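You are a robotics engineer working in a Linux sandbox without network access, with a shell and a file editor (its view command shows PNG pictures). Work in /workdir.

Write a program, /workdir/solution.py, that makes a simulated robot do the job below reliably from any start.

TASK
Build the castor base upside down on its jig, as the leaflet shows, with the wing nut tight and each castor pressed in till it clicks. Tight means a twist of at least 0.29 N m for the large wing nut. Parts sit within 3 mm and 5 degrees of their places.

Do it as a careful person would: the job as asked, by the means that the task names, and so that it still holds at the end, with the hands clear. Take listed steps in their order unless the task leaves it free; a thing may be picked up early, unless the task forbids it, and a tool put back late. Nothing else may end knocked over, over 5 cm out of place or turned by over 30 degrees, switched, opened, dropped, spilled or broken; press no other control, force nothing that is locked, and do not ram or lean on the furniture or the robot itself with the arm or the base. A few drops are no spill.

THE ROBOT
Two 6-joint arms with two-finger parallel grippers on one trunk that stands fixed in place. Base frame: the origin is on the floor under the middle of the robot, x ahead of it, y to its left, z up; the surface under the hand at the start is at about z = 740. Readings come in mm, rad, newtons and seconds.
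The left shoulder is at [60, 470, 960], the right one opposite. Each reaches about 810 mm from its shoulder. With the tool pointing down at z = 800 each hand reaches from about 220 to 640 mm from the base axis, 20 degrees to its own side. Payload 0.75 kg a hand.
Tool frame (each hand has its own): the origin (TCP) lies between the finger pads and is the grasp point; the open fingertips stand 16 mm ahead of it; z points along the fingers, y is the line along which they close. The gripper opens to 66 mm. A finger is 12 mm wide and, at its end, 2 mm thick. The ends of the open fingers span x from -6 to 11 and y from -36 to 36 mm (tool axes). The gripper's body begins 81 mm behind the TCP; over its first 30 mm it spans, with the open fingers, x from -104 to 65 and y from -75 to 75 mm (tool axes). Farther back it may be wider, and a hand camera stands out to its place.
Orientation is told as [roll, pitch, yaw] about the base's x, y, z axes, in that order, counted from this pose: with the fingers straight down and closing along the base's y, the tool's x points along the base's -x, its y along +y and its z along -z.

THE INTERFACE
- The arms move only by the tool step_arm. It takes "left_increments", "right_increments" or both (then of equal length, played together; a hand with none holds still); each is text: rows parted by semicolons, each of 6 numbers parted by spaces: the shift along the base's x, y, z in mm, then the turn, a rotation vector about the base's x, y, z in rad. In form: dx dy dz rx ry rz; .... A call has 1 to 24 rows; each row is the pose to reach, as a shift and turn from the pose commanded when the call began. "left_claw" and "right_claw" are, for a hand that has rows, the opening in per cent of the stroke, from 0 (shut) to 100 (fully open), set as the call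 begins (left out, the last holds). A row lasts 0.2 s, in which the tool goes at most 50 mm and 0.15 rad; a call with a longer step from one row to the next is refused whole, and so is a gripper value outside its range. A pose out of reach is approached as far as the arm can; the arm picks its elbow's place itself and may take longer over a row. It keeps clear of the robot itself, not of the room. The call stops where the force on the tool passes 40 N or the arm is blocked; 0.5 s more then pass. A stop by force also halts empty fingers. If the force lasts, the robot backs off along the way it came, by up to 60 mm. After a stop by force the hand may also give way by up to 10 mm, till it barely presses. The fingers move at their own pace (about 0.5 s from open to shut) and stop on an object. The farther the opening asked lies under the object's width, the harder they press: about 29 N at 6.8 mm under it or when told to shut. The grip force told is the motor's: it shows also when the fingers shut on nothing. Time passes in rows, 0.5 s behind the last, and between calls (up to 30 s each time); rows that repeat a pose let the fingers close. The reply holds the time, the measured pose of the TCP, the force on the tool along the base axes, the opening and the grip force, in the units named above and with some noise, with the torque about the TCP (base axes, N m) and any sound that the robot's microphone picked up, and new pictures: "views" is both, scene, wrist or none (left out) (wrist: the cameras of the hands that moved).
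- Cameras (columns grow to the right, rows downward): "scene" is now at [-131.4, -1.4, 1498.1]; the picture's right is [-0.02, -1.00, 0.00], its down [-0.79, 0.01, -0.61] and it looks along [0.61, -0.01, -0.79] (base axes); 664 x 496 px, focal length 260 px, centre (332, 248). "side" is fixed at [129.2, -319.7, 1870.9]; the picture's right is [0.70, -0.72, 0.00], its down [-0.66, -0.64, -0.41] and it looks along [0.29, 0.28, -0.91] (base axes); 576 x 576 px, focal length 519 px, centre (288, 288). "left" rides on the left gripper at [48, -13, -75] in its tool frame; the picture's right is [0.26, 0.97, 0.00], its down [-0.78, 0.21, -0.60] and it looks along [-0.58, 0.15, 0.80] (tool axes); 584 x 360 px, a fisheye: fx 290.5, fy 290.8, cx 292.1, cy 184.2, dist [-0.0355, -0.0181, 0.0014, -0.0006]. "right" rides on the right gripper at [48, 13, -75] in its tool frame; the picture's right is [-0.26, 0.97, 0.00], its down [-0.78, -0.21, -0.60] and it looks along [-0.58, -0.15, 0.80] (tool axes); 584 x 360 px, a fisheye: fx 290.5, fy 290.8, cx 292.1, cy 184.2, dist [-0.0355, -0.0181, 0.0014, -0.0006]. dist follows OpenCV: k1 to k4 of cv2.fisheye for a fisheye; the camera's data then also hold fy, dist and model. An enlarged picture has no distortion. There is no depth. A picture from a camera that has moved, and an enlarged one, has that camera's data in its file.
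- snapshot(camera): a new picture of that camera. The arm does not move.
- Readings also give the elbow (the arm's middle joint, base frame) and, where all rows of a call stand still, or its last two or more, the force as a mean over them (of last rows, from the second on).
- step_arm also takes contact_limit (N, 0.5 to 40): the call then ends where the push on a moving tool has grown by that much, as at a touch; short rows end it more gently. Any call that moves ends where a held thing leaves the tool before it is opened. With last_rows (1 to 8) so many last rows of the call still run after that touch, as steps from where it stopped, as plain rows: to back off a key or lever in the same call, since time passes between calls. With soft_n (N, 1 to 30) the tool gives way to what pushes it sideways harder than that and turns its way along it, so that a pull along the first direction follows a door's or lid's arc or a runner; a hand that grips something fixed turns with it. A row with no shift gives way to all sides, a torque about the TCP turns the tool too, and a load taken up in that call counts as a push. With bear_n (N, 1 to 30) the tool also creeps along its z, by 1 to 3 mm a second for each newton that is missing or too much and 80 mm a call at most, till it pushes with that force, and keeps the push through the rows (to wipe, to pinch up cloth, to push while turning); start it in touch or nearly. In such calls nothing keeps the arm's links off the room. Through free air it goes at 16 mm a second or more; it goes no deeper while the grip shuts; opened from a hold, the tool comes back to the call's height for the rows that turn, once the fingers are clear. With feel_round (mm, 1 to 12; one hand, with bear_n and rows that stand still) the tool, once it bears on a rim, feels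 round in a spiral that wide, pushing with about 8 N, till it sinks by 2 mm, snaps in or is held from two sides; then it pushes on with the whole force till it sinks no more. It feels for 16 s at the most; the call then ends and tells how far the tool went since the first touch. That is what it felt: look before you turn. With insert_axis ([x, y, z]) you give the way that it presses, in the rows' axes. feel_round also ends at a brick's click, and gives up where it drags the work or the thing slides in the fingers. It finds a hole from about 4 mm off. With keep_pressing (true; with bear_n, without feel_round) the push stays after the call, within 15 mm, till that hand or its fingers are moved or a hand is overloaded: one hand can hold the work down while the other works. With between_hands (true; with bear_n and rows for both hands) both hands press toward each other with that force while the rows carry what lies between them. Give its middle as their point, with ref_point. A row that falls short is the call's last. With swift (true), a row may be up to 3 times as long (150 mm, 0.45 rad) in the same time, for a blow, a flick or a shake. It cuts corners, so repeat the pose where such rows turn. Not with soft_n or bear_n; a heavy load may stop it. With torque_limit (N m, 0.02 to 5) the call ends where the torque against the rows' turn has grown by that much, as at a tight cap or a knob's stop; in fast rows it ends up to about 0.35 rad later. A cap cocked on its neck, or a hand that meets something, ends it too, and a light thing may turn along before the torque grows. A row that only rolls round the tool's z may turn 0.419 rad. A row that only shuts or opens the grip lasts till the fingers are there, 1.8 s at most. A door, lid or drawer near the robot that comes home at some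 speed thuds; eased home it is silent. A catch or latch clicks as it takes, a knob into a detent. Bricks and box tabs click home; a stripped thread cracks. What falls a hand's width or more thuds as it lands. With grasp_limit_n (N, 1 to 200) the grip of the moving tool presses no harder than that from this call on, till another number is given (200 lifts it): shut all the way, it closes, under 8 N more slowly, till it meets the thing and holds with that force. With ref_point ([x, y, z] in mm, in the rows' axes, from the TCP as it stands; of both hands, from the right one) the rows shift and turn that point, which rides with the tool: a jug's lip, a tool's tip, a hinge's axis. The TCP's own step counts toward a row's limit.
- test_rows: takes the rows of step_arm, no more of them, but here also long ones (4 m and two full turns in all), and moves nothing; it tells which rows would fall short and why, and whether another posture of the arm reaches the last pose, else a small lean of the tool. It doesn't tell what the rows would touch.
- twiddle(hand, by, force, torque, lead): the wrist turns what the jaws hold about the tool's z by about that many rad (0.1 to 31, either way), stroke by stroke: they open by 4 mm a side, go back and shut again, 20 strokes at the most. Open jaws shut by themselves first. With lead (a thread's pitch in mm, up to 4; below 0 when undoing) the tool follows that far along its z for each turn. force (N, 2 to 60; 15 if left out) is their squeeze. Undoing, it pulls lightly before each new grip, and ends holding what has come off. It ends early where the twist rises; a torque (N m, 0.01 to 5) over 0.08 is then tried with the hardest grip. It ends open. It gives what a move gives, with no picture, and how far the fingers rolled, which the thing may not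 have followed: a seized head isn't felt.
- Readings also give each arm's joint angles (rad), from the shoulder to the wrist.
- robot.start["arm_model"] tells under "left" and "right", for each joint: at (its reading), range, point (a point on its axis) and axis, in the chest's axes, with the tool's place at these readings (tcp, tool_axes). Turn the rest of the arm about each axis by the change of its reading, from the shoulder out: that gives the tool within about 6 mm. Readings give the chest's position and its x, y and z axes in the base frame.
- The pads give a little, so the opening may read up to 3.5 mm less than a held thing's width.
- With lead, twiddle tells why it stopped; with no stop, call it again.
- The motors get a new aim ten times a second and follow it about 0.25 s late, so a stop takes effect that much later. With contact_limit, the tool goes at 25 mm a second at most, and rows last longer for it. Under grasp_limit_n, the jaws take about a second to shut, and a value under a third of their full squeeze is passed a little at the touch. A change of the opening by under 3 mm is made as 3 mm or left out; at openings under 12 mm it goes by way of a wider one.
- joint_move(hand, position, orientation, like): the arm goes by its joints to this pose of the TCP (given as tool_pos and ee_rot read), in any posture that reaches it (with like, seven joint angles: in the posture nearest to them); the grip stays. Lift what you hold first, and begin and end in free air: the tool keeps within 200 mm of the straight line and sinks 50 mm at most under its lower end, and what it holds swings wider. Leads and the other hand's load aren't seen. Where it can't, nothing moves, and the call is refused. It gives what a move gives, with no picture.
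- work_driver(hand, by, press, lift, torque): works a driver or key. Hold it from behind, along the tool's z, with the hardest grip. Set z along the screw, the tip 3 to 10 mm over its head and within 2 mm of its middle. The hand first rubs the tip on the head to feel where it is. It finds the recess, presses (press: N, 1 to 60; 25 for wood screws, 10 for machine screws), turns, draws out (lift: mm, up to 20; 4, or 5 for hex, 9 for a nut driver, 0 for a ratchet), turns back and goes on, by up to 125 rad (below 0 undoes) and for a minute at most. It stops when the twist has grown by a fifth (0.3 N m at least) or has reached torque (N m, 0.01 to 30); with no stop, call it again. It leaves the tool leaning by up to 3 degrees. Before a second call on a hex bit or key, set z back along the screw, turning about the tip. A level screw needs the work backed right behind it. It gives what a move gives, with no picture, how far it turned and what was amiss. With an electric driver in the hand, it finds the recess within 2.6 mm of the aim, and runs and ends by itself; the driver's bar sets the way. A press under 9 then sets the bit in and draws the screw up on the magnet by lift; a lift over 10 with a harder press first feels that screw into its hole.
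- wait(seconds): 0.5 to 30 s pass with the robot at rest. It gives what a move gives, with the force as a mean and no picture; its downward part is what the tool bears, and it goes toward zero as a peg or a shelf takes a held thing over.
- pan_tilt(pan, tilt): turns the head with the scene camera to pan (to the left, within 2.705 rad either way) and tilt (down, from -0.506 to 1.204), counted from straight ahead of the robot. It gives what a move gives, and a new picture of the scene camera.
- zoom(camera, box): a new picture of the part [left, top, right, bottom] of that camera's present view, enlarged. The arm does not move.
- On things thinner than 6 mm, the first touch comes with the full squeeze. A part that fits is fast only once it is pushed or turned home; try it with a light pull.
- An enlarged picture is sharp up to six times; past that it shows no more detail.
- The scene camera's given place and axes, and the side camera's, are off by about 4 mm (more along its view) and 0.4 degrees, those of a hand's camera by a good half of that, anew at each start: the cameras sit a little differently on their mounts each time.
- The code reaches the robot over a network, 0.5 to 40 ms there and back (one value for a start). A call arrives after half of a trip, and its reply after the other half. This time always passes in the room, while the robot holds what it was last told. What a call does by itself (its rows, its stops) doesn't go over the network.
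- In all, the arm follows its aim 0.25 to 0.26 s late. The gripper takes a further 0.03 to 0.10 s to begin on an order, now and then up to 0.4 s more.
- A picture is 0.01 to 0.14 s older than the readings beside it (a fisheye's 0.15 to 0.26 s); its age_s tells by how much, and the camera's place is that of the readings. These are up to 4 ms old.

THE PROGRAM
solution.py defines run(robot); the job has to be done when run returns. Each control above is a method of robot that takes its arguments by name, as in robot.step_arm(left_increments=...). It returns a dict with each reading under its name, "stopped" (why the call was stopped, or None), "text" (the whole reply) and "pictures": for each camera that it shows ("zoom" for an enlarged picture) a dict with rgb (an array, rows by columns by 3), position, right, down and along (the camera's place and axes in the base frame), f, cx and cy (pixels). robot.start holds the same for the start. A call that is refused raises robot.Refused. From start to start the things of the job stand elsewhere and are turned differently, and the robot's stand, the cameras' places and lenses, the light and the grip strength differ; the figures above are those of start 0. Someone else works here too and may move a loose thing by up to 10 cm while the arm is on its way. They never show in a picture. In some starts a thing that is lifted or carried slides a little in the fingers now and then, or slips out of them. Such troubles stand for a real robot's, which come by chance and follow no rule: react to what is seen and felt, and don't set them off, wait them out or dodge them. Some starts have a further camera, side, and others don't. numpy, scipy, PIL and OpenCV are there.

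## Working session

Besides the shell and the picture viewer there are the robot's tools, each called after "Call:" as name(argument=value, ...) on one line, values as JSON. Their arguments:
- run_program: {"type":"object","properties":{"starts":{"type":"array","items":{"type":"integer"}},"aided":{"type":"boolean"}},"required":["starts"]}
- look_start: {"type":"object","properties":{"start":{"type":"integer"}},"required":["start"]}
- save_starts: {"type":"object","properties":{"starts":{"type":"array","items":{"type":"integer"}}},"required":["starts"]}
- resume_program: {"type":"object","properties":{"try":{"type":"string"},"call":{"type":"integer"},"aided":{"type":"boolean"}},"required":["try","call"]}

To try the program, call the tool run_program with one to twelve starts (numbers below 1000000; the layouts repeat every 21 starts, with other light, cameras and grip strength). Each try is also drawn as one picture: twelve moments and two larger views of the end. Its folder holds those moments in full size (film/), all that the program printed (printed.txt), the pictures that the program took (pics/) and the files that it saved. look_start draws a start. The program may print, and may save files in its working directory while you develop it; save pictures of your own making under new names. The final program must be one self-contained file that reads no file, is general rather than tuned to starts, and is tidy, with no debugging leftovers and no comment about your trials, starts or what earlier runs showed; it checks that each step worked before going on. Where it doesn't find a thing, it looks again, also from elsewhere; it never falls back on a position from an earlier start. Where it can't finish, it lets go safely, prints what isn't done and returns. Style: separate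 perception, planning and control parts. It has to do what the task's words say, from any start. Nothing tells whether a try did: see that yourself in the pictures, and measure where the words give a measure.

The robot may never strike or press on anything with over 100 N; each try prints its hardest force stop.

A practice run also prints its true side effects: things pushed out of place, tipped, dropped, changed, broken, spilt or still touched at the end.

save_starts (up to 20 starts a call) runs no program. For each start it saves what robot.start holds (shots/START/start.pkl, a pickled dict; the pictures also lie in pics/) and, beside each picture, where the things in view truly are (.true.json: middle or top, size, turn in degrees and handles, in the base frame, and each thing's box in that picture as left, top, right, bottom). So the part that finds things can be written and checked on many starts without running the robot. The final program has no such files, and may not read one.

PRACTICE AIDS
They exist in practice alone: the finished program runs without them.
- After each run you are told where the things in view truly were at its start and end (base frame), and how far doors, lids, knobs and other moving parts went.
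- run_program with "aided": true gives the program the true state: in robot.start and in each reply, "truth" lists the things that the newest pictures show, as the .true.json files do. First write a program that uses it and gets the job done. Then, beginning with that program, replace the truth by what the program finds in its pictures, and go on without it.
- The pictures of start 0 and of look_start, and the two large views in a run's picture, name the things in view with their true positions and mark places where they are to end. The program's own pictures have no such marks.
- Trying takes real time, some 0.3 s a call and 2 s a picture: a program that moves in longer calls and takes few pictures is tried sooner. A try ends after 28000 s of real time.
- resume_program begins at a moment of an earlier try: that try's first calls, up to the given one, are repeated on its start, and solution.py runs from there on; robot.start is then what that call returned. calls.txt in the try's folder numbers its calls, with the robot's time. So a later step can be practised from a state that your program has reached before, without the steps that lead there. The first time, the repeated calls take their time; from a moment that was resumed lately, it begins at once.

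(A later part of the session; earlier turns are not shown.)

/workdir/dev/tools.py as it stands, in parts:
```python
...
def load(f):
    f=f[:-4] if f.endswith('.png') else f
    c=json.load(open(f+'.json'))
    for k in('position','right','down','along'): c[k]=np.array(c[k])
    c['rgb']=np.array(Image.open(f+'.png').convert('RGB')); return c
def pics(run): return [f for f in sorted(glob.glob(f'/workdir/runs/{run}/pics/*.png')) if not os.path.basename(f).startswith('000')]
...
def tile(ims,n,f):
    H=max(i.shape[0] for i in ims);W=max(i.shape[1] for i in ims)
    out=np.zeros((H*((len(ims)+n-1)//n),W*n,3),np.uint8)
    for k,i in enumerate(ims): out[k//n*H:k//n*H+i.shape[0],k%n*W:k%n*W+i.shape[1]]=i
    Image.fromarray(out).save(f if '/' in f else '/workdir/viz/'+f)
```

View /workdir/viz/a.png

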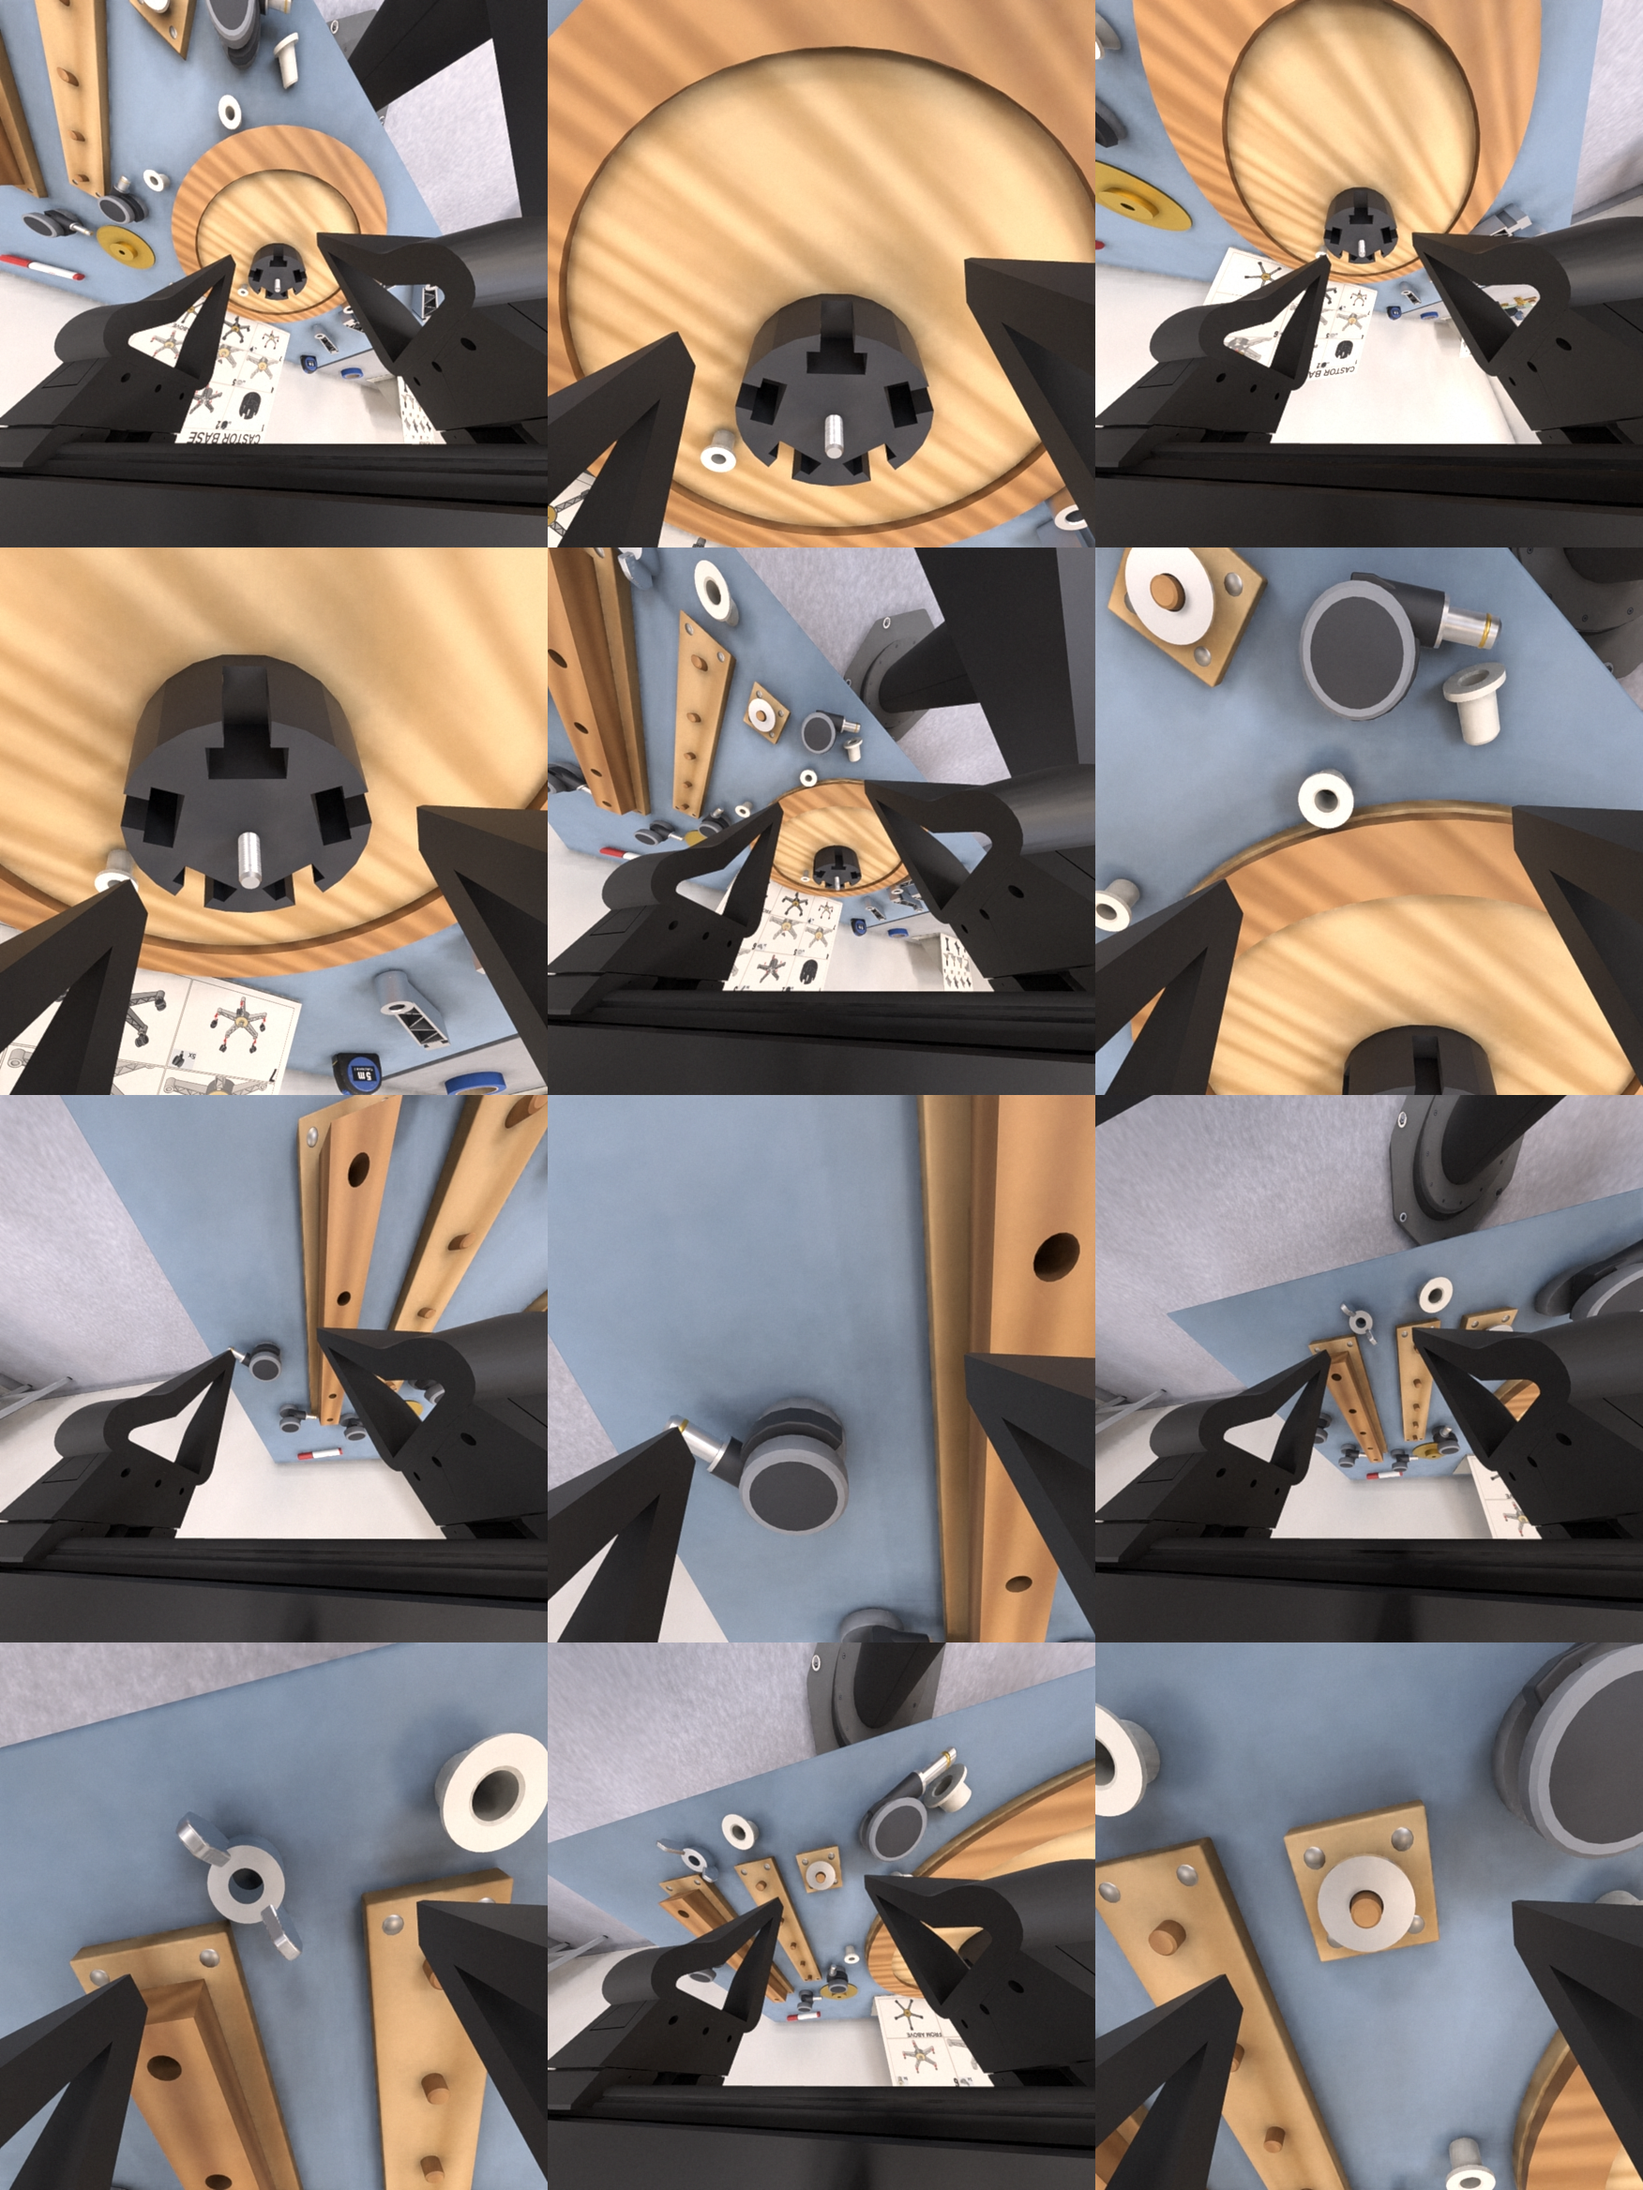

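View /workdir/viz/b.png

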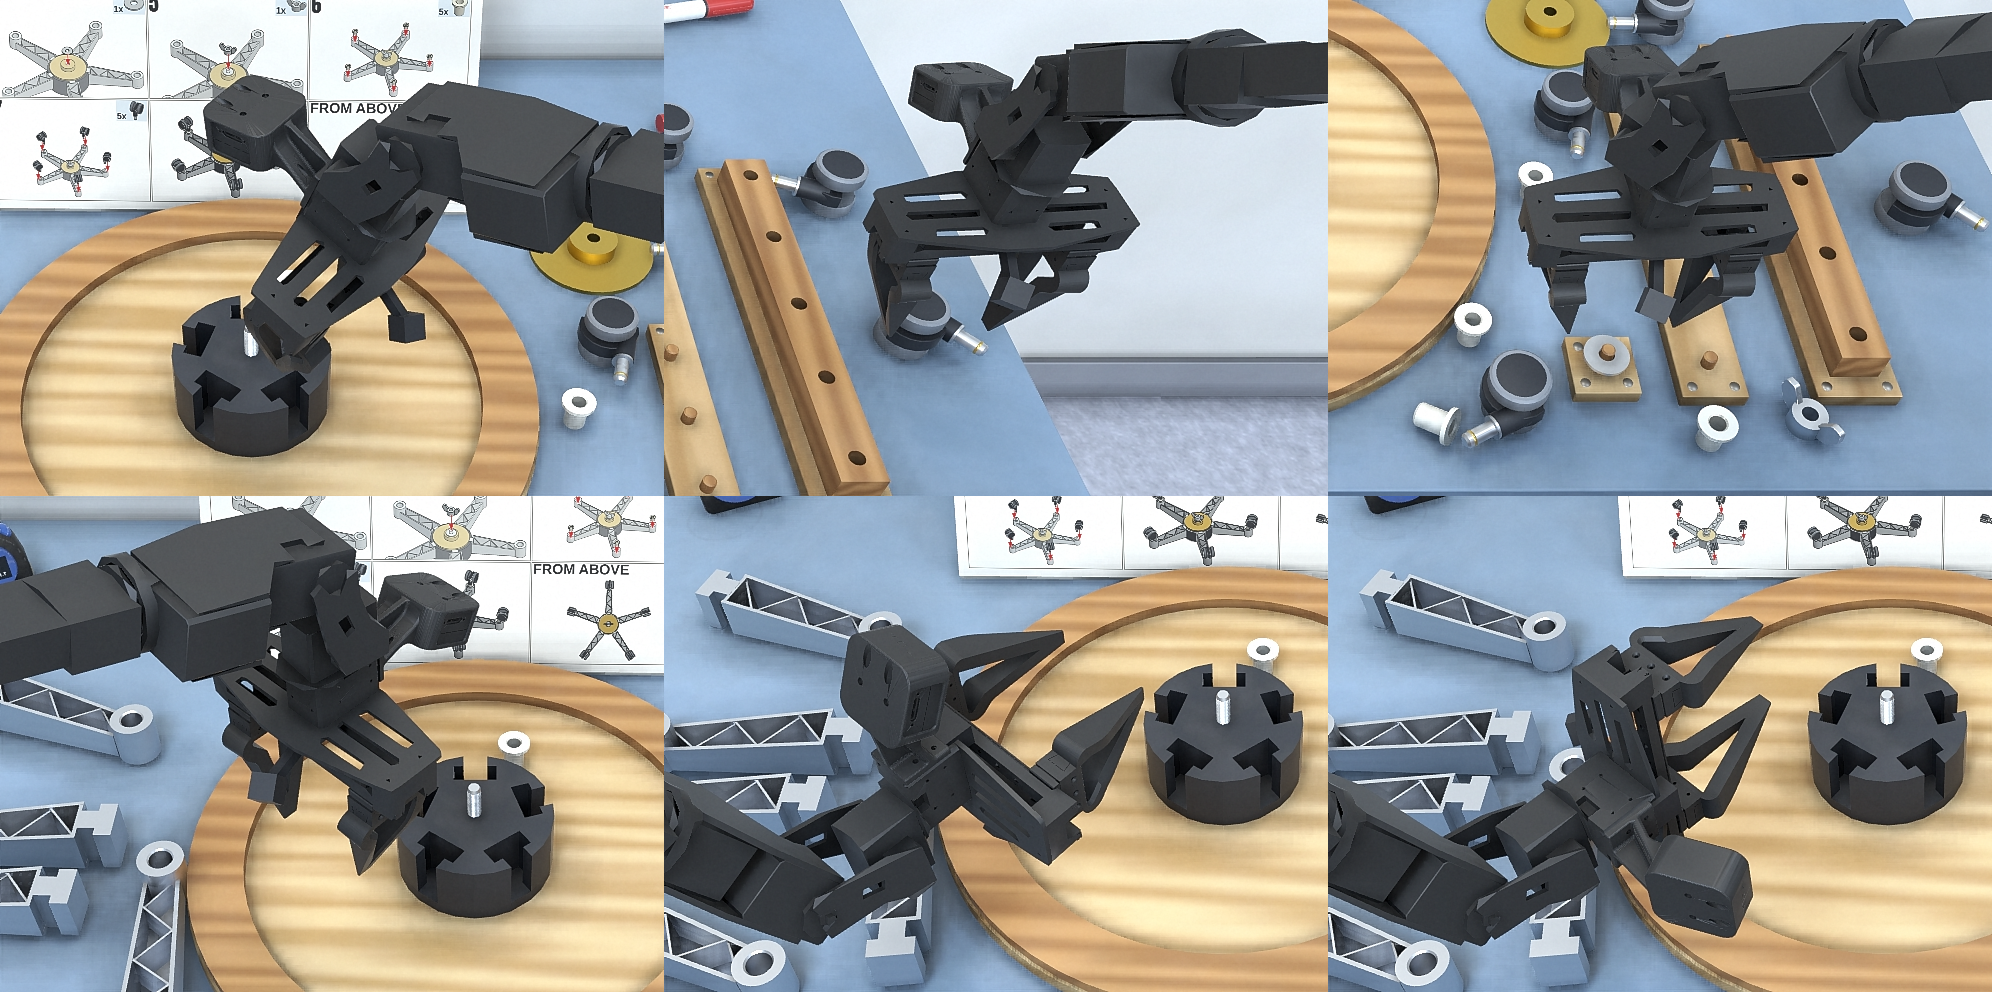

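```bash
cd /workdir; mkdir -p src; cat > src/00_head.py <<'E'
"""Builds the five-legged castor base upside down on its jig, in the leaflet's order.

Parts of the program: geometry, part models, perception, planning, control and the job itself.
Lengths are in mm and angles in rad; a pose is a 4 x 4 matrix in the robot's base frame.
"""
import itertools
import math

import cv2
import numpy as np
from scipy.spatial import ConvexHull
from scipy.spatial.transform import Rotation

# ======================================================================================
# Geometry
# ======================================================================================

EX, EY, EZ = np.eye(3)
DEG = math.pi / 180
DOWN = np.diag([-1.0, 1.0, -1.0])       # the tool's axes with the fingers straight down


def unit(v):
    v = np.asarray(v, float)
    return v / np.maximum(np.linalg.norm(v, axis=-1, keepdims=True), 1e-12)


def norm(v):
    return float(np.linalg.norm(v))


def wrap(angle):
    return (angle + math.pi) % (2 * math.pi) - math.pi


def rot(vector):
    """The rotation matrix of a rotation vector."""
    return cv2.Rodrigues(np.array(vector, float))[0]


def rotvec(matrix):
    return Rotation.from_matrix(matrix[:3, :3]).as_rotvec()


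def frame(rotation=None, at=(0, 0, 0)):
    pose = np.eye(4)
    if rotation is not None:
        pose[:3, :3] = rotation
    pose[:3, 3] = at
    return pose


def shift(*xyz):
    return frame(at=xyz[0] if len(xyz) == 1 else xyz)


def turn(axis, angle):
    return frame(rot(np.asarray(axis, float) * angle))


def inverse(pose):
    return frame(pose[:3, :3].T, -pose[:3, :3].T @ pose[:3, 3])


def apply(pose, points):
    return np.asarray(points, float) @ pose[:3, :3].T + pose[:3, 3]


def raised(pose, height):
    return shift(0, 0, height) @ pose


def heading(vector):
    return math.atan2(vector[1], vector[0])


def angle_between(a, b):
    return math.acos(float(np.clip(unit(a) @ unit(b), -1, 1)))


def swing(a, b):
    """The smallest rotation that takes direction a to direction b."""
    return rot(unit(np.cross(a, b)) * angle_between(a, b))


def twist(step):
    """The pose that a shift and a rotation vector (six numbers) stand for."""
    return frame(rot(step[3:]), step[:3])


def untwist(pose):
    return np.r_[pose[:3, 3], rotvec(pose)]


def difference(goal, pose):
    """The shift and rotation vector, along the base's axes, from pose to goal."""
    return np.r_[goal[:3, 3] - pose[:3, 3], rotvec(goal[:3, :3] @ pose[:3, :3].T)]


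def stepped(pose, step):
    """The pose after a shift and a turn about its origin, both along the base's axes."""
    return frame(rot(step[3:]) @ pose[:3, :3], pose[:3, 3] + step[:3])


def blend(a, b, share):
    return stepped(a, difference(b, a) * share)

E
cat > src/10_shape.py <<'E'

# ======================================================================================
# Part models
# ======================================================================================

class Solid:
    """A convex piece of a thing."""

    def __init__(self, points):
        points = np.asarray(points, float)
        hull = ConvexHull(points)
        self.points = points[hull.vertices]
        self.planes = np.unique(hull.equations.round(5), axis=0)
        self.centre = (self.points.min(0) + self.points.max(0)) / 2
        self.radius = float(np.linalg.norm(self.points - self.centre, axis=1).max())


class Shape:
    """A rigid thing: its sharp edges and round walls for the eye, and its convex pieces."""

    def __init__(self, step=2.0):
        self.step = step
        self.edges = np.zeros((0, 12))      # place, tangent and the normals of the two faces
        self.walls = np.zeros((0, 9))       # place on the axis, axis, radius, its slope, spare
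        self.solids = []

    def line(self, a, b, normal_a, normal_b):
        a, b = np.array(a, float), np.array(b, float)
        count = max(1, round(norm(b - a) / self.step + 0.013))
        places = a + np.outer((np.arange(count) + 0.5) / count, b - a)
        rest = np.r_[unit(b - a), unit(normal_a), unit(normal_b)]
        self.edges = np.vstack([self.edges, np.c_[places, np.tile(rest, (count, 1))]])

    def outline(self, corners, z, facing=1, closed=True):
        """The level edges of an anticlockwise outline; z may be one height for each corner."""
        corners = np.c_[corners, np.broadcast_to(z, len(corners))]
        for a, b in list(zip(corners, np.roll(corners, -1, 0)))[:None if closed else -1]:
            self.line(a, b, facing * EZ, np.cross(b - a, EZ))

    def upright(self, before, corner, after, low, high):
        """The upright edge at a corner of an anticlockwise outline."""
        a, b, c = (np.r_[p, 0.0] for p in (before, corner, after))
        self.line(b + low * EZ, b + high * EZ, np.cross(b - a, EZ), np.cross(c - b, EZ))

    def ring(self, radius, z, facing=1, outward=1, base=np.eye(4), arc=(0, 2 * math.pi)):
        count = max(3, round(radius * (arc[1] - arc[0]) / self.step + 0.013))
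        angles = arc[0] + (np.arange(count) + 0.5) / count * (arc[1] - arc[0])
        radial = np.c_[np.cos(angles), np.sin(angles), 0 * angles]
        axes = base[:3, :3].T
        rows = np.c_[apply(base, radial * radius + z * EZ), np.cross(EZ, radial) @ axes,
                     np.tile(facing * EZ @ axes, (count, 1)), outward * radial @ axes]
        self.edges = np.vstack([self.edges, rows])

    def wall(self, radius, low, high, base=np.eye(4), top_radius=None):
        """A round wall, seen by its two outlines."""
        slope = 0 if top_radius is None else (top_radius - radius) / (high - low)
        count = max(1, round((high - low) / self.step + 0.013))
        rise = (np.arange(count) + 0.5) / count * (high - low)
        rows = np.c_[apply(base, np.outer(low + rise, EZ)), np.tile(base[:3, 2], (count, 1)),
                     radius + slope * rise, np.full(count, slope), np.zeros(count)]
        self.walls = np.vstack([self.walls, rows])

    def drum(self, radius, low, high, base=np.eye(4), top_radius=None, sides=16):
        angles = np.arange(sides) * 2 * math.pi / sides
        circle = np.c_[np.cos(angles), np.sin(angles), 0 * angles]
        points = np.r_[circle * radius + low * EZ, circle * (top_radius or radius) + high * EZ]
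        self.solids.append(Solid(apply(base, points)))

    def block(self, xs, ys, zs, base=np.eye(4)):
        self.solids.append(Solid(apply(base, list(itertools.product(xs, ys, zs)))))

    def facing(self, eye):
        """The edge samples that face an eye in the thing's frame: places, tangents, numbers."""
        sight = unit(eye - self.edges[:, :3])
        front = np.maximum((sight * self.edges[:, 6:9]).sum(1), (sight * self.edges[:, 9:]).sum(1))
        keep = np.flatnonzero(front > 0.05)
        places, tangents, numbers = [self.edges[keep, :3]], [self.edges[keep, 3:6]], [keep]
        if len(self.walls):
            centre, axis = self.walls[:, :3], self.walls[:, 3:6]
            radius, slope = self.walls[:, 6:7], self.walls[:, 7:8]
            rise = ((eye - centre) * axis).sum(1, keepdims=True)
            across = eye - centre - rise * axis
            cosine = (radius + slope * rise) / np.linalg.norm(across, axis=1, keepdims=True)
            keep = np.flatnonzero(abs(cosine[:, 0]) < 0.9)
            sine = np.sqrt(np.maximum(1 - cosine ** 2, 0))
            for k, side in enumerate((1, -1)):
                radial = unit(across) * cosine + side * sine * np.cross(axis, unit(across))
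                places.append((centre + radial * radius)[keep])
                tangents.append(unit(axis + radial * slope)[keep])
                numbers.append(keep + len(self.edges) + k * len(self.walls))
        return np.vstack(places), np.vstack(tangents), np.concatenate(numbers)

E
cat > src/20_fit.py <<'E'

# ======================================================================================
# Perception
# ======================================================================================

class Body:
    """A pose that a fit may adjust, with the spread of its first guess along its own axes."""

    def __init__(self, pose, spread=None, shape=None):
        self.pose, self.guess, self.shape = pose.copy(), pose.copy(), shape
        self.spread = None if spread is None else np.asarray(spread, float)
        if self.spread is not None and self.spread.ndim == 1:
            self.spread = np.diag(self.spread ** 2)
        self.covariance = self.spread
        self.support, self.seen = 0.0, 0


def level_spread(pose, across, up, lean, spin):
    """The covariance, along a pose's own axes, of spreads that are given along the base's."""
    axes = np.kron(np.eye(2), pose[:3, :3].T)
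    return axes @ np.diag(np.square([across, across, up, lean, lean, spin])) @ axes.T


class View:
    """A picture without distortion, and the camera that took it."""

    def __init__(self, picture, camera=None):
        self.rgb = np.asarray(picture["rgb"])
        axes = np.c_[picture["right"], picture["down"], picture["along"]]
        self.told = frame(Rotation.from_matrix(axes).as_matrix(), picture["position"])
        self.camera = camera or Body(self.told)
        self.f, self.centre = picture["f"], np.array([picture["cx"], picture["cy"]]) - 0.5
        self.size = np.array(self.rgb.shape[1::-1])
        self.covers = []                    # (shape, pose) of what stands in the way
        self.tensors = {}

    def project(self, points):
        local = apply(inverse(self.camera.pose), points)
        return local[..., :2] / np.maximum(local[..., 2:], 1.0) * self.f + self.centre

    def on_level(self, pixels, z):
        """Where the rays through these pixels meet a level plane."""
        pixels = np.asarray(pixels, float)
        rays = np.concatenate([(pixels - self.centre) / self.f, np.ones_like(pixels[..., :1])], -1)
        rays = rays @ self.camera.pose[:3, :3].T
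        return self.camera.pose[:3, 3] + rays * (z - self.camera.pose[2, 3]) / rays[..., 2:]

    def contains(self, pixels, margin=0):
        return ((pixels >= margin) & (pixels <= self.size - 1 - margin)).all(-1)

    def tensor(self, blur):
        """The products of the colour gradients, relative to the brightness round about."""
        if blur not in self.tensors:
            smooth = cv2.GaussianBlur(self.rgb.astype(np.float32), (0, 0), blur)
            light = cv2.GaussianBlur(smooth.mean(2), (0, 0), 4 + 2 * blur) + 40
            gain = (math.hypot(blur, 0.9) / 8 / light)[..., None]
            gx = cv2.Sobel(smooth, -1, 1, 0) * gain
            gy = cv2.Sobel(smooth, -1, 0, 1) * gain
            self.tensors[blur] = np.dstack([(gx * gx).mean(2), (gx * gy).mean(2), (gy * gy).mean(2)])
        return self.tensors[blur]

    def contrast(self, pixels, normals, blur):
        """How strong an edge with these normals is at these pixels (samples x places x 2)."""
        tensor = cv2.remap(self.tensor(blur), pixels.astype(np.float32), None, cv2.INTER_LINEAR)
        x, y = normals[:, :1], normals[:, 1:]
        across = tensor[..., 0] * x * x + 2 * tensor[..., 1] * x * y + tensor[..., 2] * y * y
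        along = tensor[..., 0] + tensor[..., 2] - across
        return np.sqrt(np.maximum(across - 3 * along, 0))


def hidden(eye, points, covers):
    """Which of the points a convex piece of the covers, (shape, pose) each, hides from the eye."""
    result = np.zeros(len(points), bool)
    for shape, pose in covers:
        back = inverse(pose)
        start = apply(back, eye)
        rays = apply(back, points) - start
        lengths = np.linalg.norm(rays, axis=1)
        for solid in shape.solids:
            to_centre = solid.centre - start
            reach = rays @ to_centre / lengths
            near = np.flatnonzero((to_centre @ to_centre - reach ** 2 < solid.radius ** 2) & ~result)
            if not len(near):
                continue
            height = solid.planes[:, :3] @ start + solid.planes[:, 3] + 0.3
            rate = rays[near] @ solid.planes[:, :3].T
            cross = -height / np.where(abs(rate) < 1e-9, 1e-9, rate)
            enter = np.where(rate < 0, cross, 0).max(1)
            leave = np.where(rate >= 0, cross, 1).min(1)
            result[near] = enter < np.minimum(leave, 1)
    return result


def visible_edges(view, body, others=()):
    """The edge samples of a body that the view shows: places, tangents (own frame), numbers."""
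    eye = view.camera.pose[:3, 3]
    places, tangents, numbers = body.shape.facing(apply(inverse(body.pose), eye))
    world = apply(body.pose, places)
    ahead = (world - eye) @ view.camera.pose[:3, 2] > 10
    keep = np.flatnonzero(ahead & view.contains(view.project(world), 3))
    covers = [(b.shape, b.pose) for b in dict.fromkeys([body, *others])]
    covers += [(s, view.camera.pose @ p if mounted else p) for s, p, mounted in view.covers]
    keep = keep[~hidden(eye, world[keep], covers)]
    return places[keep], tangents[keep], numbers[keep]


def edge_pixels(view, body, places, tangents):
    """Where edge samples lie in the picture, their normals there and their camera coordinates."""
    relative = inverse(view.camera.pose) @ body.pose
    local = apply(relative, places)
    along = tangents @ relative[:3, :3].T
    flat = local[:, :2] / local[:, 2:]
    way = unit(along[:, :2] - flat * along[:, 2:])
    return flat * view.f + view.centre, np.c_[-way[:, 1], way[:, 0]], local


FAINT = 0.018       # the contrast at which an edge counts half


def match_edges(view, pixels, normals, width):
    """The offset of the picture's edge from each sample along its normal, and its trust."""
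    blur = 0.7 if width < 3 else 1.2
    steps = np.arange(-math.ceil(2.5 * width) - 1, math.ceil(2.5 * width) + 2.0)
    profile = view.contrast(pixels[:, None] + normals[:, None] * steps[:, None], normals, blur)
    left, middle, right = profile[:, :-2], profile[:, 1:-1], profile[:, 2:]
    peak = (middle > left) & (middle >= right)
    offsets = steps[1:-1] + peak * (left - right) / np.minimum(2 * (left - 2 * middle + right), -1e-9)
    rivals = cv2.dilate(profile, np.ones((1, 7), np.uint8))[:, 1:-1]
    strength = peak * middle ** 2 / (middle ** 2 + FAINT ** 2 + (0.3 * rivals) ** 2)
    weight = strength ** 2 * np.exp(-0.5 * (offsets / width) ** 2)
    total = weight.sum(1)
    return (weight * offsets).sum(1) / np.maximum(total, 1e-9), total / (total + 0.15)


def fit(sightings, widths=(5, 3, 2, 1.3, 1, 1)):
    """Adjusts the free bodies and cameras till the models' edges lie on the pictures' edges.

    sightings is a list of (view, bodies). Each body is left with its covariance, the number of
    its edge samples that were in sight and the share of them that found an edge.
    """
    bodies = dict.fromkeys(b for view, group in sightings for b in (view.camera, *group))
    free = [b for b in bodies if b.spread is not None]
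    slots = {b: slice(6 * i, 6 * i + 6) for i, b in enumerate(free)}
    samples = {}
    for count, width in enumerate(widths):
        normal, pull = np.zeros((6 * len(free),) * 2), np.zeros(6 * len(free))
        for body in free:
            weight = np.linalg.inv(body.spread)
            normal[slots[body], slots[body]] = weight
            pull[slots[body]] = weight @ untwist(inverse(body.pose) @ body.guess)
        trusts = {b: [] for b in bodies}
        for view, group in sightings:
            for body in group:
                if count % 2 == 0:
                    samples[view, body] = visible_edges(view, body, group)
                places, tangents, _ = samples[view, body]
                if not len(places):
                    continue
                pixels, normals, local = edge_pixels(view, body, places, tangents)
                offsets, trust = match_edges(view, pixels, normals, width)
                trusts[body].append(trust)
                slope = np.c_[normals, -(normals * local[:, :2]).sum(1) / local[:, 2]]
                slope *= view.f / local[:, 2:]
                jacobian = np.zeros((len(places), len(pull)))
                if view.camera in slots:
                    jacobian[:, slots[view.camera]] = np.c_[-slope, np.cross(slope, local)]
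                if body in slots:
                    own = slope @ (view.camera.pose[:3, :3].T @ body.pose[:3, :3])
                    jacobian[:, slots[body]] = np.c_[own, np.cross(places, own)]
                weighted = jacobian.T * (trust / (1.5 * width ** 2))
                normal += weighted @ jacobian
                pull += weighted @ offsets
        covariance = np.linalg.inv(normal) if free else normal
        step = covariance @ pull
        for body in free:
            body.pose = body.pose @ twist(step[slots[body]])
            body.covariance = covariance[slots[body], slots[body]]
    for body, parts in trusts.items():
        body.seen = sum(map(len, parts))
        body.support = float(np.concatenate(parts).mean()) if parts else 0.0


def best_offset(view, bodies, reach):
    """The shift in the picture, up to reach pixels, that lays the bodies' edges best on its edges."""
    found = [edge_pixels(view, b, *visible_edges(view, b, bodies)[:2])[:2] for b in bodies]
    pixels, normals = (np.vstack(part) for part in zip(*found))
    if len(pixels) < 8:
        return np.zeros(2), 0.0
    thin = slice(None, None, 1 + len(pixels) // 300)
    pitch = max(1.5, reach / 14)
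    steps = np.arange(-round(reach / pitch), round(reach / pitch) + 1) * pitch
    grid = np.stack(np.meshgrid(steps, steps), -1).reshape(-1, 2)
    contrast = view.contrast(pixels[thin, None] + grid, normals[thin], 1.2 if pitch < 3 else 2.0)
    score = (contrast ** 2 / (contrast ** 2 + (2 * FAINT) ** 2)).mean(0)
    best = np.argmax(score * (1 - 0.15 * (grid ** 2).sum(1) / reach ** 2))
    return grid[best], float(score[best])


def aim_camera(view, bodies, reach):
    """Turns the view's camera so that the bodies fall where the picture shows them."""
    offset, _ = best_offset(view, bodies, reach)
    view.camera.pose = view.camera.pose @ frame(rot(np.array([offset[1], -offset[0], 0]) / view.f))

E
cat > dev/lib.py <<'E'
import glob,sys
sys.path.insert(0,'/workdir/dev')
for _f in sorted(glob.glob('/workdir/src/*.py')): exec(compile(open(_f).read(),_f,'exec'))
from tools import load,pics,tile,rect
import pickle,json,time,os
def draw(view,bodies,scale=1,crop=None,gamma=1,pad=15):
    im=cv2.resize((255*(view.rgb/255.)**gamma).astype(np.uint8),None,fx=scale,fy=scale,interpolation=cv2.INTER_CUBIC); allp=[]
    for b in bodies:
        pl,tg,_=visible_edges(view,b,bodies)
        if not len(pl): continue
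        px,n,_=edge_pixels(view,b,pl,tg); o,t=match_edges(view,px,n,1.)
        if crop is None or crop is True or b is crop: allp.append(px)
        for p,tt in zip(px,t):
            q=(p+.5)*scale-.5
            cv2.circle(im,(int(round(q[0])),int(round(q[1]))),1,(0,255,0) if tt>.4 else (255,0,0),-1)
    if crop is not None and allp:
        a=np.vstack(allp); lo=np.maximum((a.min(0)-pad)*scale,0).astype(int); hi=((a.max(0)+pad)*scale).astype(int)
        im=im[lo[1]:hi[1],lo[0]:hi[0]]
    return im
def shapefit(build,P,sight,free,iters=6,widths=(3,2,1.3,1,1,1),prior=3.):
    """build(P)->dict name->Shape; sight: [(view,[bodies with .kind])]; fits params `free` with all poses"""
    for it in range(iters):
        S=build(P)
        for v,g in sight:
            for b in g: b.shape=S[b.kind]
        dS=[build({**P,k:P[k]+1e-3}) for k in free]
        bodies=[b for b in dict.fromkeys(b for v,g in sight for b in(v.camera,*g)) if b.spread is not None]
        sl={b:slice(6*i,6*i+6) for i,b in enumerate(bodies)}; n=6*len(bodies); N=np.zeros((n+len(free),)*2); g_=np.zeros(len(N))
        N[n:,n:]=np.eye(len(free))/prior**2; w=widths[min(it,len(widths)-1)]; res=[]
        for b in bodies:
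            W=np.linalg.inv(b.spread); N[sl[b],sl[b]]=W; g_[sl[b]]=W@untwist(inverse(b.pose)@b.guess)
        for v,g in sight:
            for b in g:
                pl,tg,num=visible_edges(v,b,g)
                if not len(pl): continue
                px,nm,loc=edge_pixels(v,b,pl,tg); o,t=match_edges(v,px,nm,w)
                s=np.c_[nm,-(nm*loc[:,:2]).sum(1)/loc[:,2]]*v.f/loc[:,2:]
                J=np.zeros((len(pl),len(N))); own=s@(v.camera.pose[:3,:3].T@b.pose[:3,:3])
                if v.camera in sl: J[:,sl[v.camera]]=np.c_[-s,np.cross(s,loc)]
                if b in sl: J[:,sl[b]]=np.c_[own,np.cross(pl,own)]
                eye=apply(inverse(b.pose),v.camera.pose[:3,3])
                for k,d in enumerate(dS):
                    p2,_,n2=d[b.kind].facing(eye); m=dict(zip(n2,p2))
                    dp=np.array([m.get(i,p)-p for i,p in zip(num,pl)])/1e-3; dp[np.abs(dp).max(1)>500]=0
                    J[:,n+k]=(dp*own).sum(1)
                Wt=J.T*(t/w**2); N+=Wt@J; g_+=Wt@o; res.append(np.c_[o,t])
        C=np.linalg.inv(N); st=C@g_
        for b in bodies: b.pose=b.pose@twist(st[sl[b]])
        for k,name in enumerate(free): P[name]+=st[n+k]
    r=np.vstack(res); print('rms',np.sqrt((r[:,0]**2*r[:,1]).sum()/r[:,1].sum()).round(3),'trust',r[:,1].mean().round(2))
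    print({k:(round(float(P[k]),2),round(float(np.sqrt(C[n+i,n+i])),2)) for i,k in enumerate(free)})
    S=build(P)
    for v,g in sight:
        for b in g: b.shape=S[b.kind]
    return S
def kb(kind,S,pose,spread=None):
    b=Body(pose,spread,S[kind]); b.kind=kind; return b
E
cat > dev/m_hub.py <<'E'
from lib import *
def build(P):
    hub=Shape(2.5); R=P['R'];H=P['H']; a,b,c,w=P['a'],P['b'],P['n'],P['w']
    m=math.sqrt(R*R-c*c); gap=math.asin(c/R)
    for k in range(5):
        T=rot(EZ*k*72*DEG)[:2,:2].T
        o=np.array([(m,-c),(b,-c),(b,-w),(a,-w),(a,w),(b,w),(b,c),(m,c)])@T
        hub.outline(o,H,closed=False)
        hub.ring(R,H,arc=(k*72*DEG+gap,(k+1)*72*DEG-gap))
        hub.upright(np.array([m-2,-c-10])@T,o[0],o[1],P['F'],H); hub.upright(o[-2],o[-1],np.array([m-2,c+10])@T,P['F'],H)
        hub.line(np.r_[o[0],P['F']],np.r_[o[-1],P['F']],np.r_[T[0],0],np.r_[T[0],0])
    hub.ring(R,P['fl'],facing=-1); hub.wall(R,P['fl'],H); hub.drum(R-1,0,H,sides=25)
    hub.wall(P['sr'],H+1,P['sh']-1.5); hub.ring(P['sr2'],P['sh']); hub.drum(P['sr'],H,P['sh'])
    jig=Shape(9); jig.ring(P['ro'],P['rz']); jig.ring(P['ri'],P['rz'],outward=-1); jig.ring(P['ri'],P['fl'],facing=-1,outward=-1)
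    jig.ring(P['rb'],0,facing=-1)
    hub.edges=np.vstack([hub.edges,jig.edges])
    return {'hub':hub}
P=dict(R=58,H=72,a=33,b=46.7,n=9,w=15.8,F=28,fl=12,sr=5,sr2=4,sh=98,ro=205,ri=165,rz=26,rb=205)
if __name__=='__main__':
  S=build(P)
  hub=kb('hub',S,shift(492,20,740),[20,20,.01,1e-4,1e-4,.02])
  cam=None; sight=[]
  for f in ['003_start0/pics/009_zoom','003_start0/pics/010_zoom','003_start0/pics/008_zoom']:
    v=View(load('/workdir/runs/'+f),cam); cam=v.camera; cam.spread=np.diag(np.square([4,4,6,.007,.007,.007])); sight.append((v,[hub]))
  v=View(load('/workdir/runs/002_start0/pics/006_zoom')); v.camera.spread=cam.spread; sight.append((v,[hub]))
  for i in (1,4):
    v=View(load(pics('004_start0')[i+1])); v.camera.spread=np.diag(np.square([10,10,10,.06,.06,.06])); sight.append((v,[hub]))
  tile([draw(v,g,1,gamma=.6) for v,g in sight],3,'a.png')
E
cd dev; python3 m_hub.py
```

```text
(no output)
```

View /workdir/viz/a.png

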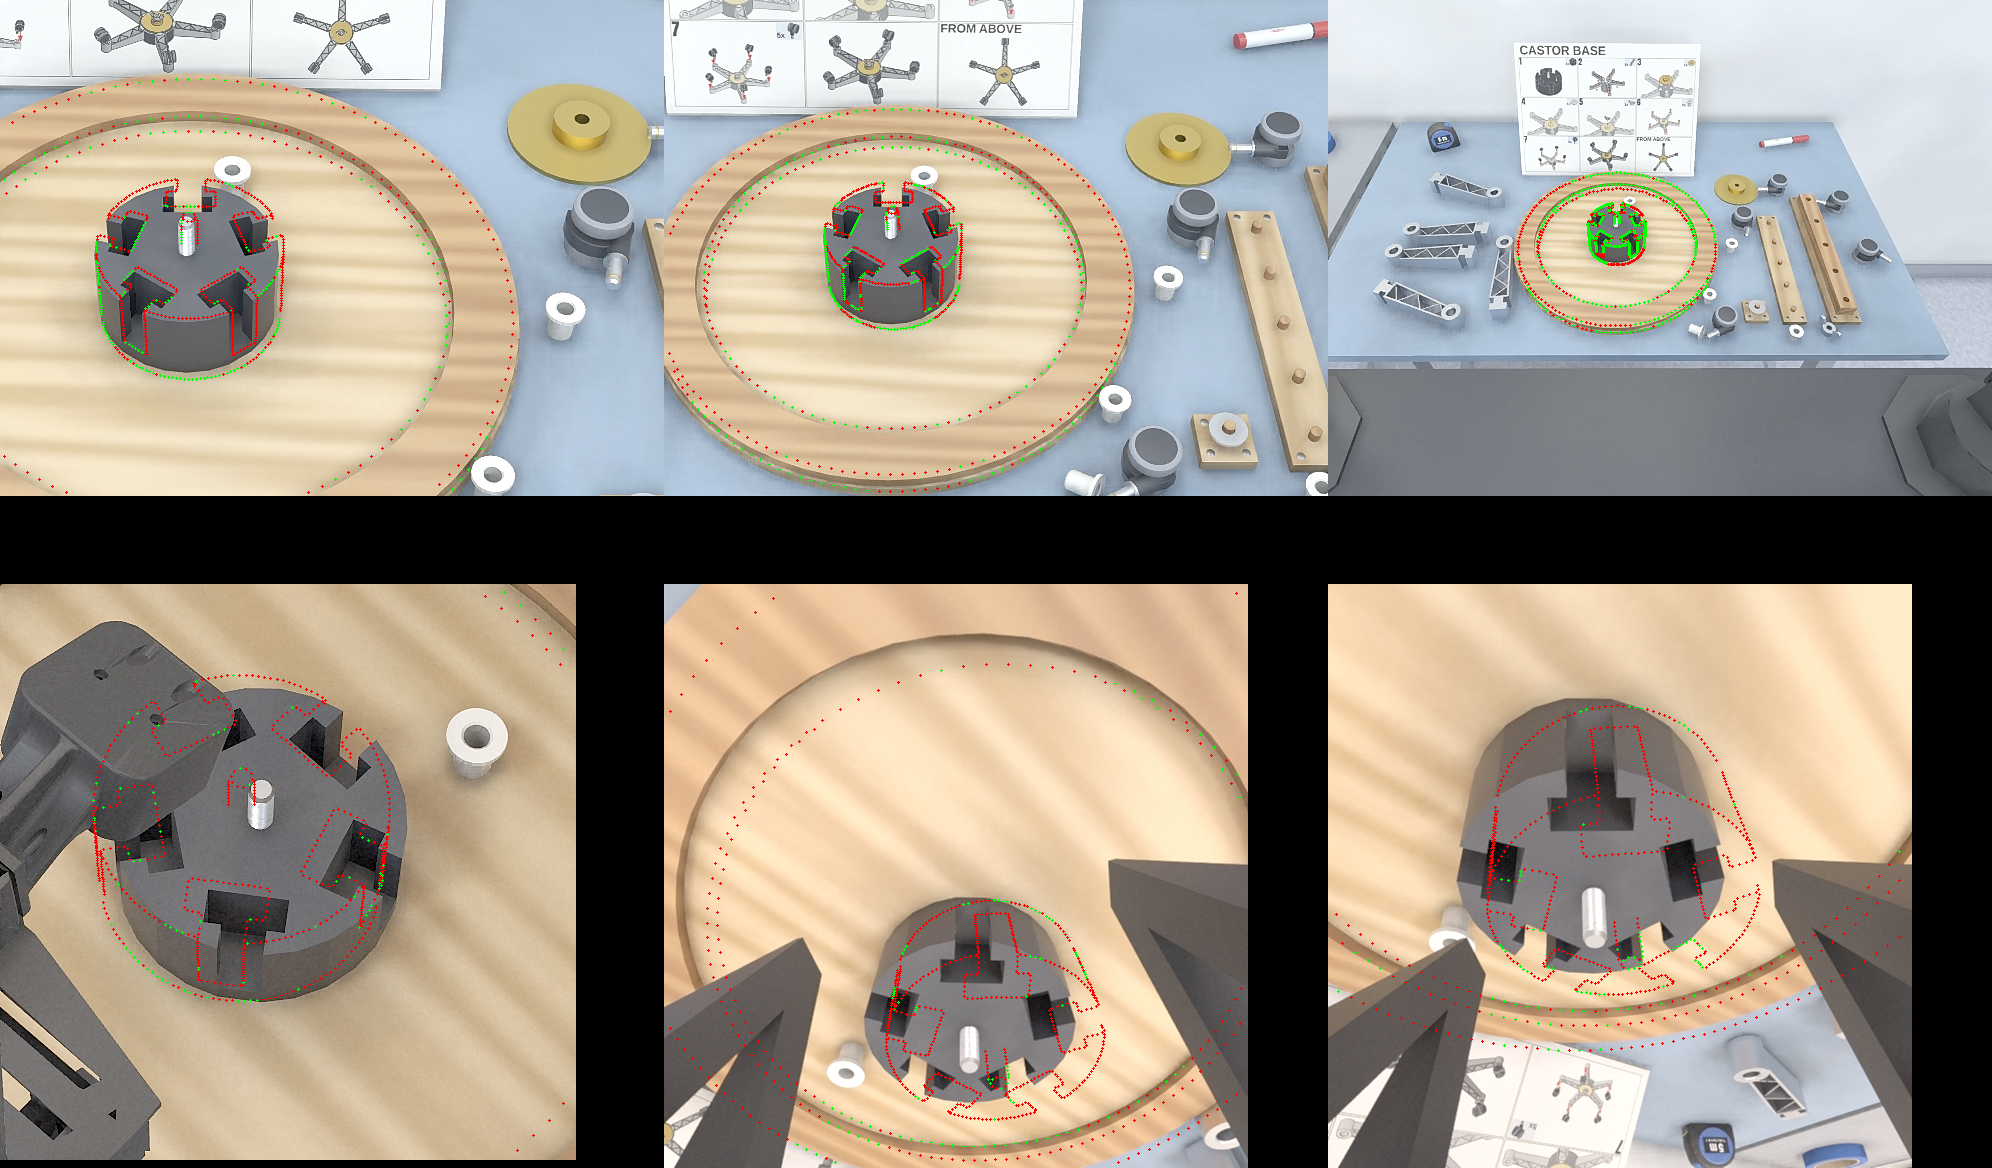

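```bash
cd /workdir/dev; cat > m_hub2.py <<'E'
from m_hub import *
P.update(H=68,ri=166,ro=207,rb=208,sh=94)
S=build(P); sight=[]; hubs=[]
W={0:(330,-250),1:(330,-350),2:(330,-300),3:(380,-300),4:(380,-300),5:(380,-250),6:(330,-250),7:(330,-350),8:(330,-250),9:(330,-250)}
for s in range(10):
    hub=kb('hub',S,shift(W[s][0]+170,W[s][1]+270,740),[20,20,.01,1e-4,1e-4,.02]); hubs.append(hub); cam=None
    vs=[]
    for f in pics(f'003_start{s}')[2:4]:
        v=View(load(f),cam); cam=v.camera; cam.spread=np.diag(np.square([3,3,6,.005,.005,.005])); vs.append(v)
    off,_=best_offset(vs[1],[hub],40); p=hub.pose[:3,3]+[0,0,50]
    hub.pose[:3,3]+=vs[1].on_level(vs[1].project(p)+off,790)-p; hub.guess=hub.pose.copy()
    fit([(v,[hub]) for v in vs]); sight+=[(v,[hub]) for v in vs]
ex=[]
v=View(load('/workdir/runs/002_start0/pics/006_zoom')); v.camera.spread=cam.spread; ex.append(v)
for i in (1,4):
    v=View(load(pics('004_start0')[i+1])); v.camera.spread=np.diag(np.square([10,10,10,.06,.06,.06])); ex.append(v)
S=shapefit(build,P,sight,[k for k in P if k!='fl'],iters=8,widths=(3,3,2,2,1.3,1))
for v in ex:
    aim_camera(v,[hubs[0]],50); h=Body(hubs[0].pose,None,S['hub']); fit([(v,[h])],(10,8,6,4,3,2,1.3,1)); print(h.support,untwist(inverse(v.told)@v.camera.pose))
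    sight.append((v,[hubs[0]]))
S=shapefit(build,P,sight,[k for k in P if k!='fl'],iters=8,widths=(2,2,1.3,1))
for s,h in enumerate(hubs): print(s,untwist(h.pose)-np.r_[W[s],0,0,0,0])
tile([draw(v,g,1,gamma=.6) for v,g in [sight[0]]+sight[-2:]],3,'a.png')
E
time python3 m_hub2.py
```

```text
rms 0.302 trust 0.79
{'R': (57.59, 0.12), 'H': (61.64, 0.11), 'a': (33.05, 0.07), 'b': (46.75, 0.1), 'n': (8.87, 0.03), 'w': (15.83, 0.04), 'F': (11.66, 0.1), 'sr': (4.73, 0.04), 'sr2': (3.93, 0.07), 'sh': (88.83, 0.19), 'ro': (212.5, 0.43), 'ri': (171.43, 0.34), 'rz': (21.58, 0.05), 'rb': (214.34, 0.44)}
0.6927024954613371 [-1.679 -4.67   9.821  0.002  0.001 -0.005]
0.7433084030333921 [ 5.567  3.999  6.7   -0.018  0.007 -0.05 ]
0.7307054802753711 [ 5.731  2.425  7.646 -0.017  0.023 -0.055]
rms 0.312 trust 0.79
{'R': (57.66, 0.11), 'H': (61.66, 0.1), 'a': (33.08, 0.07), 'b': (46.79, 0.09), 'n': (8.88, 0.02), 'w': (15.85, 0.04), 'F': (11.63, 0.09), 'sr': (4.83, 0.03), 'sr2': (3.96, 0.06), 'sh': (88.81, 0.17), 'ro': (212.7, 0.4), 'ri': (171.58, 0.32), 'rz': (21.57, 0.04), 'rb': (214.56, 0.41)}
0 [170.262 264.394 740.      0.      0.      0.   ]
1 [167.359 263.917 740.      0.      0.      0.002]
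2 [173.029 267.145 740.      0.     -0.      0.005]
3 [169.115 265.623 740.     -0.      0.      0.001]
4 [171.184 269.514 740.     -0.      0.      0.005]
5 [169.702 267.148 740.      0.      0.      0.003]
6 [163.584 264.077 740.     -0.      0.      0.   ]
7 [169.027 259.714 740.      0.      0.     -0.001]
8 [169.183 264.306 740.      0.     -0.     -0.002]
9 [171.113 260.904 740.     -0.     -0.     -0.001]
real	0m9.479s
user	0m15.786s
sys	0m0.371s
```

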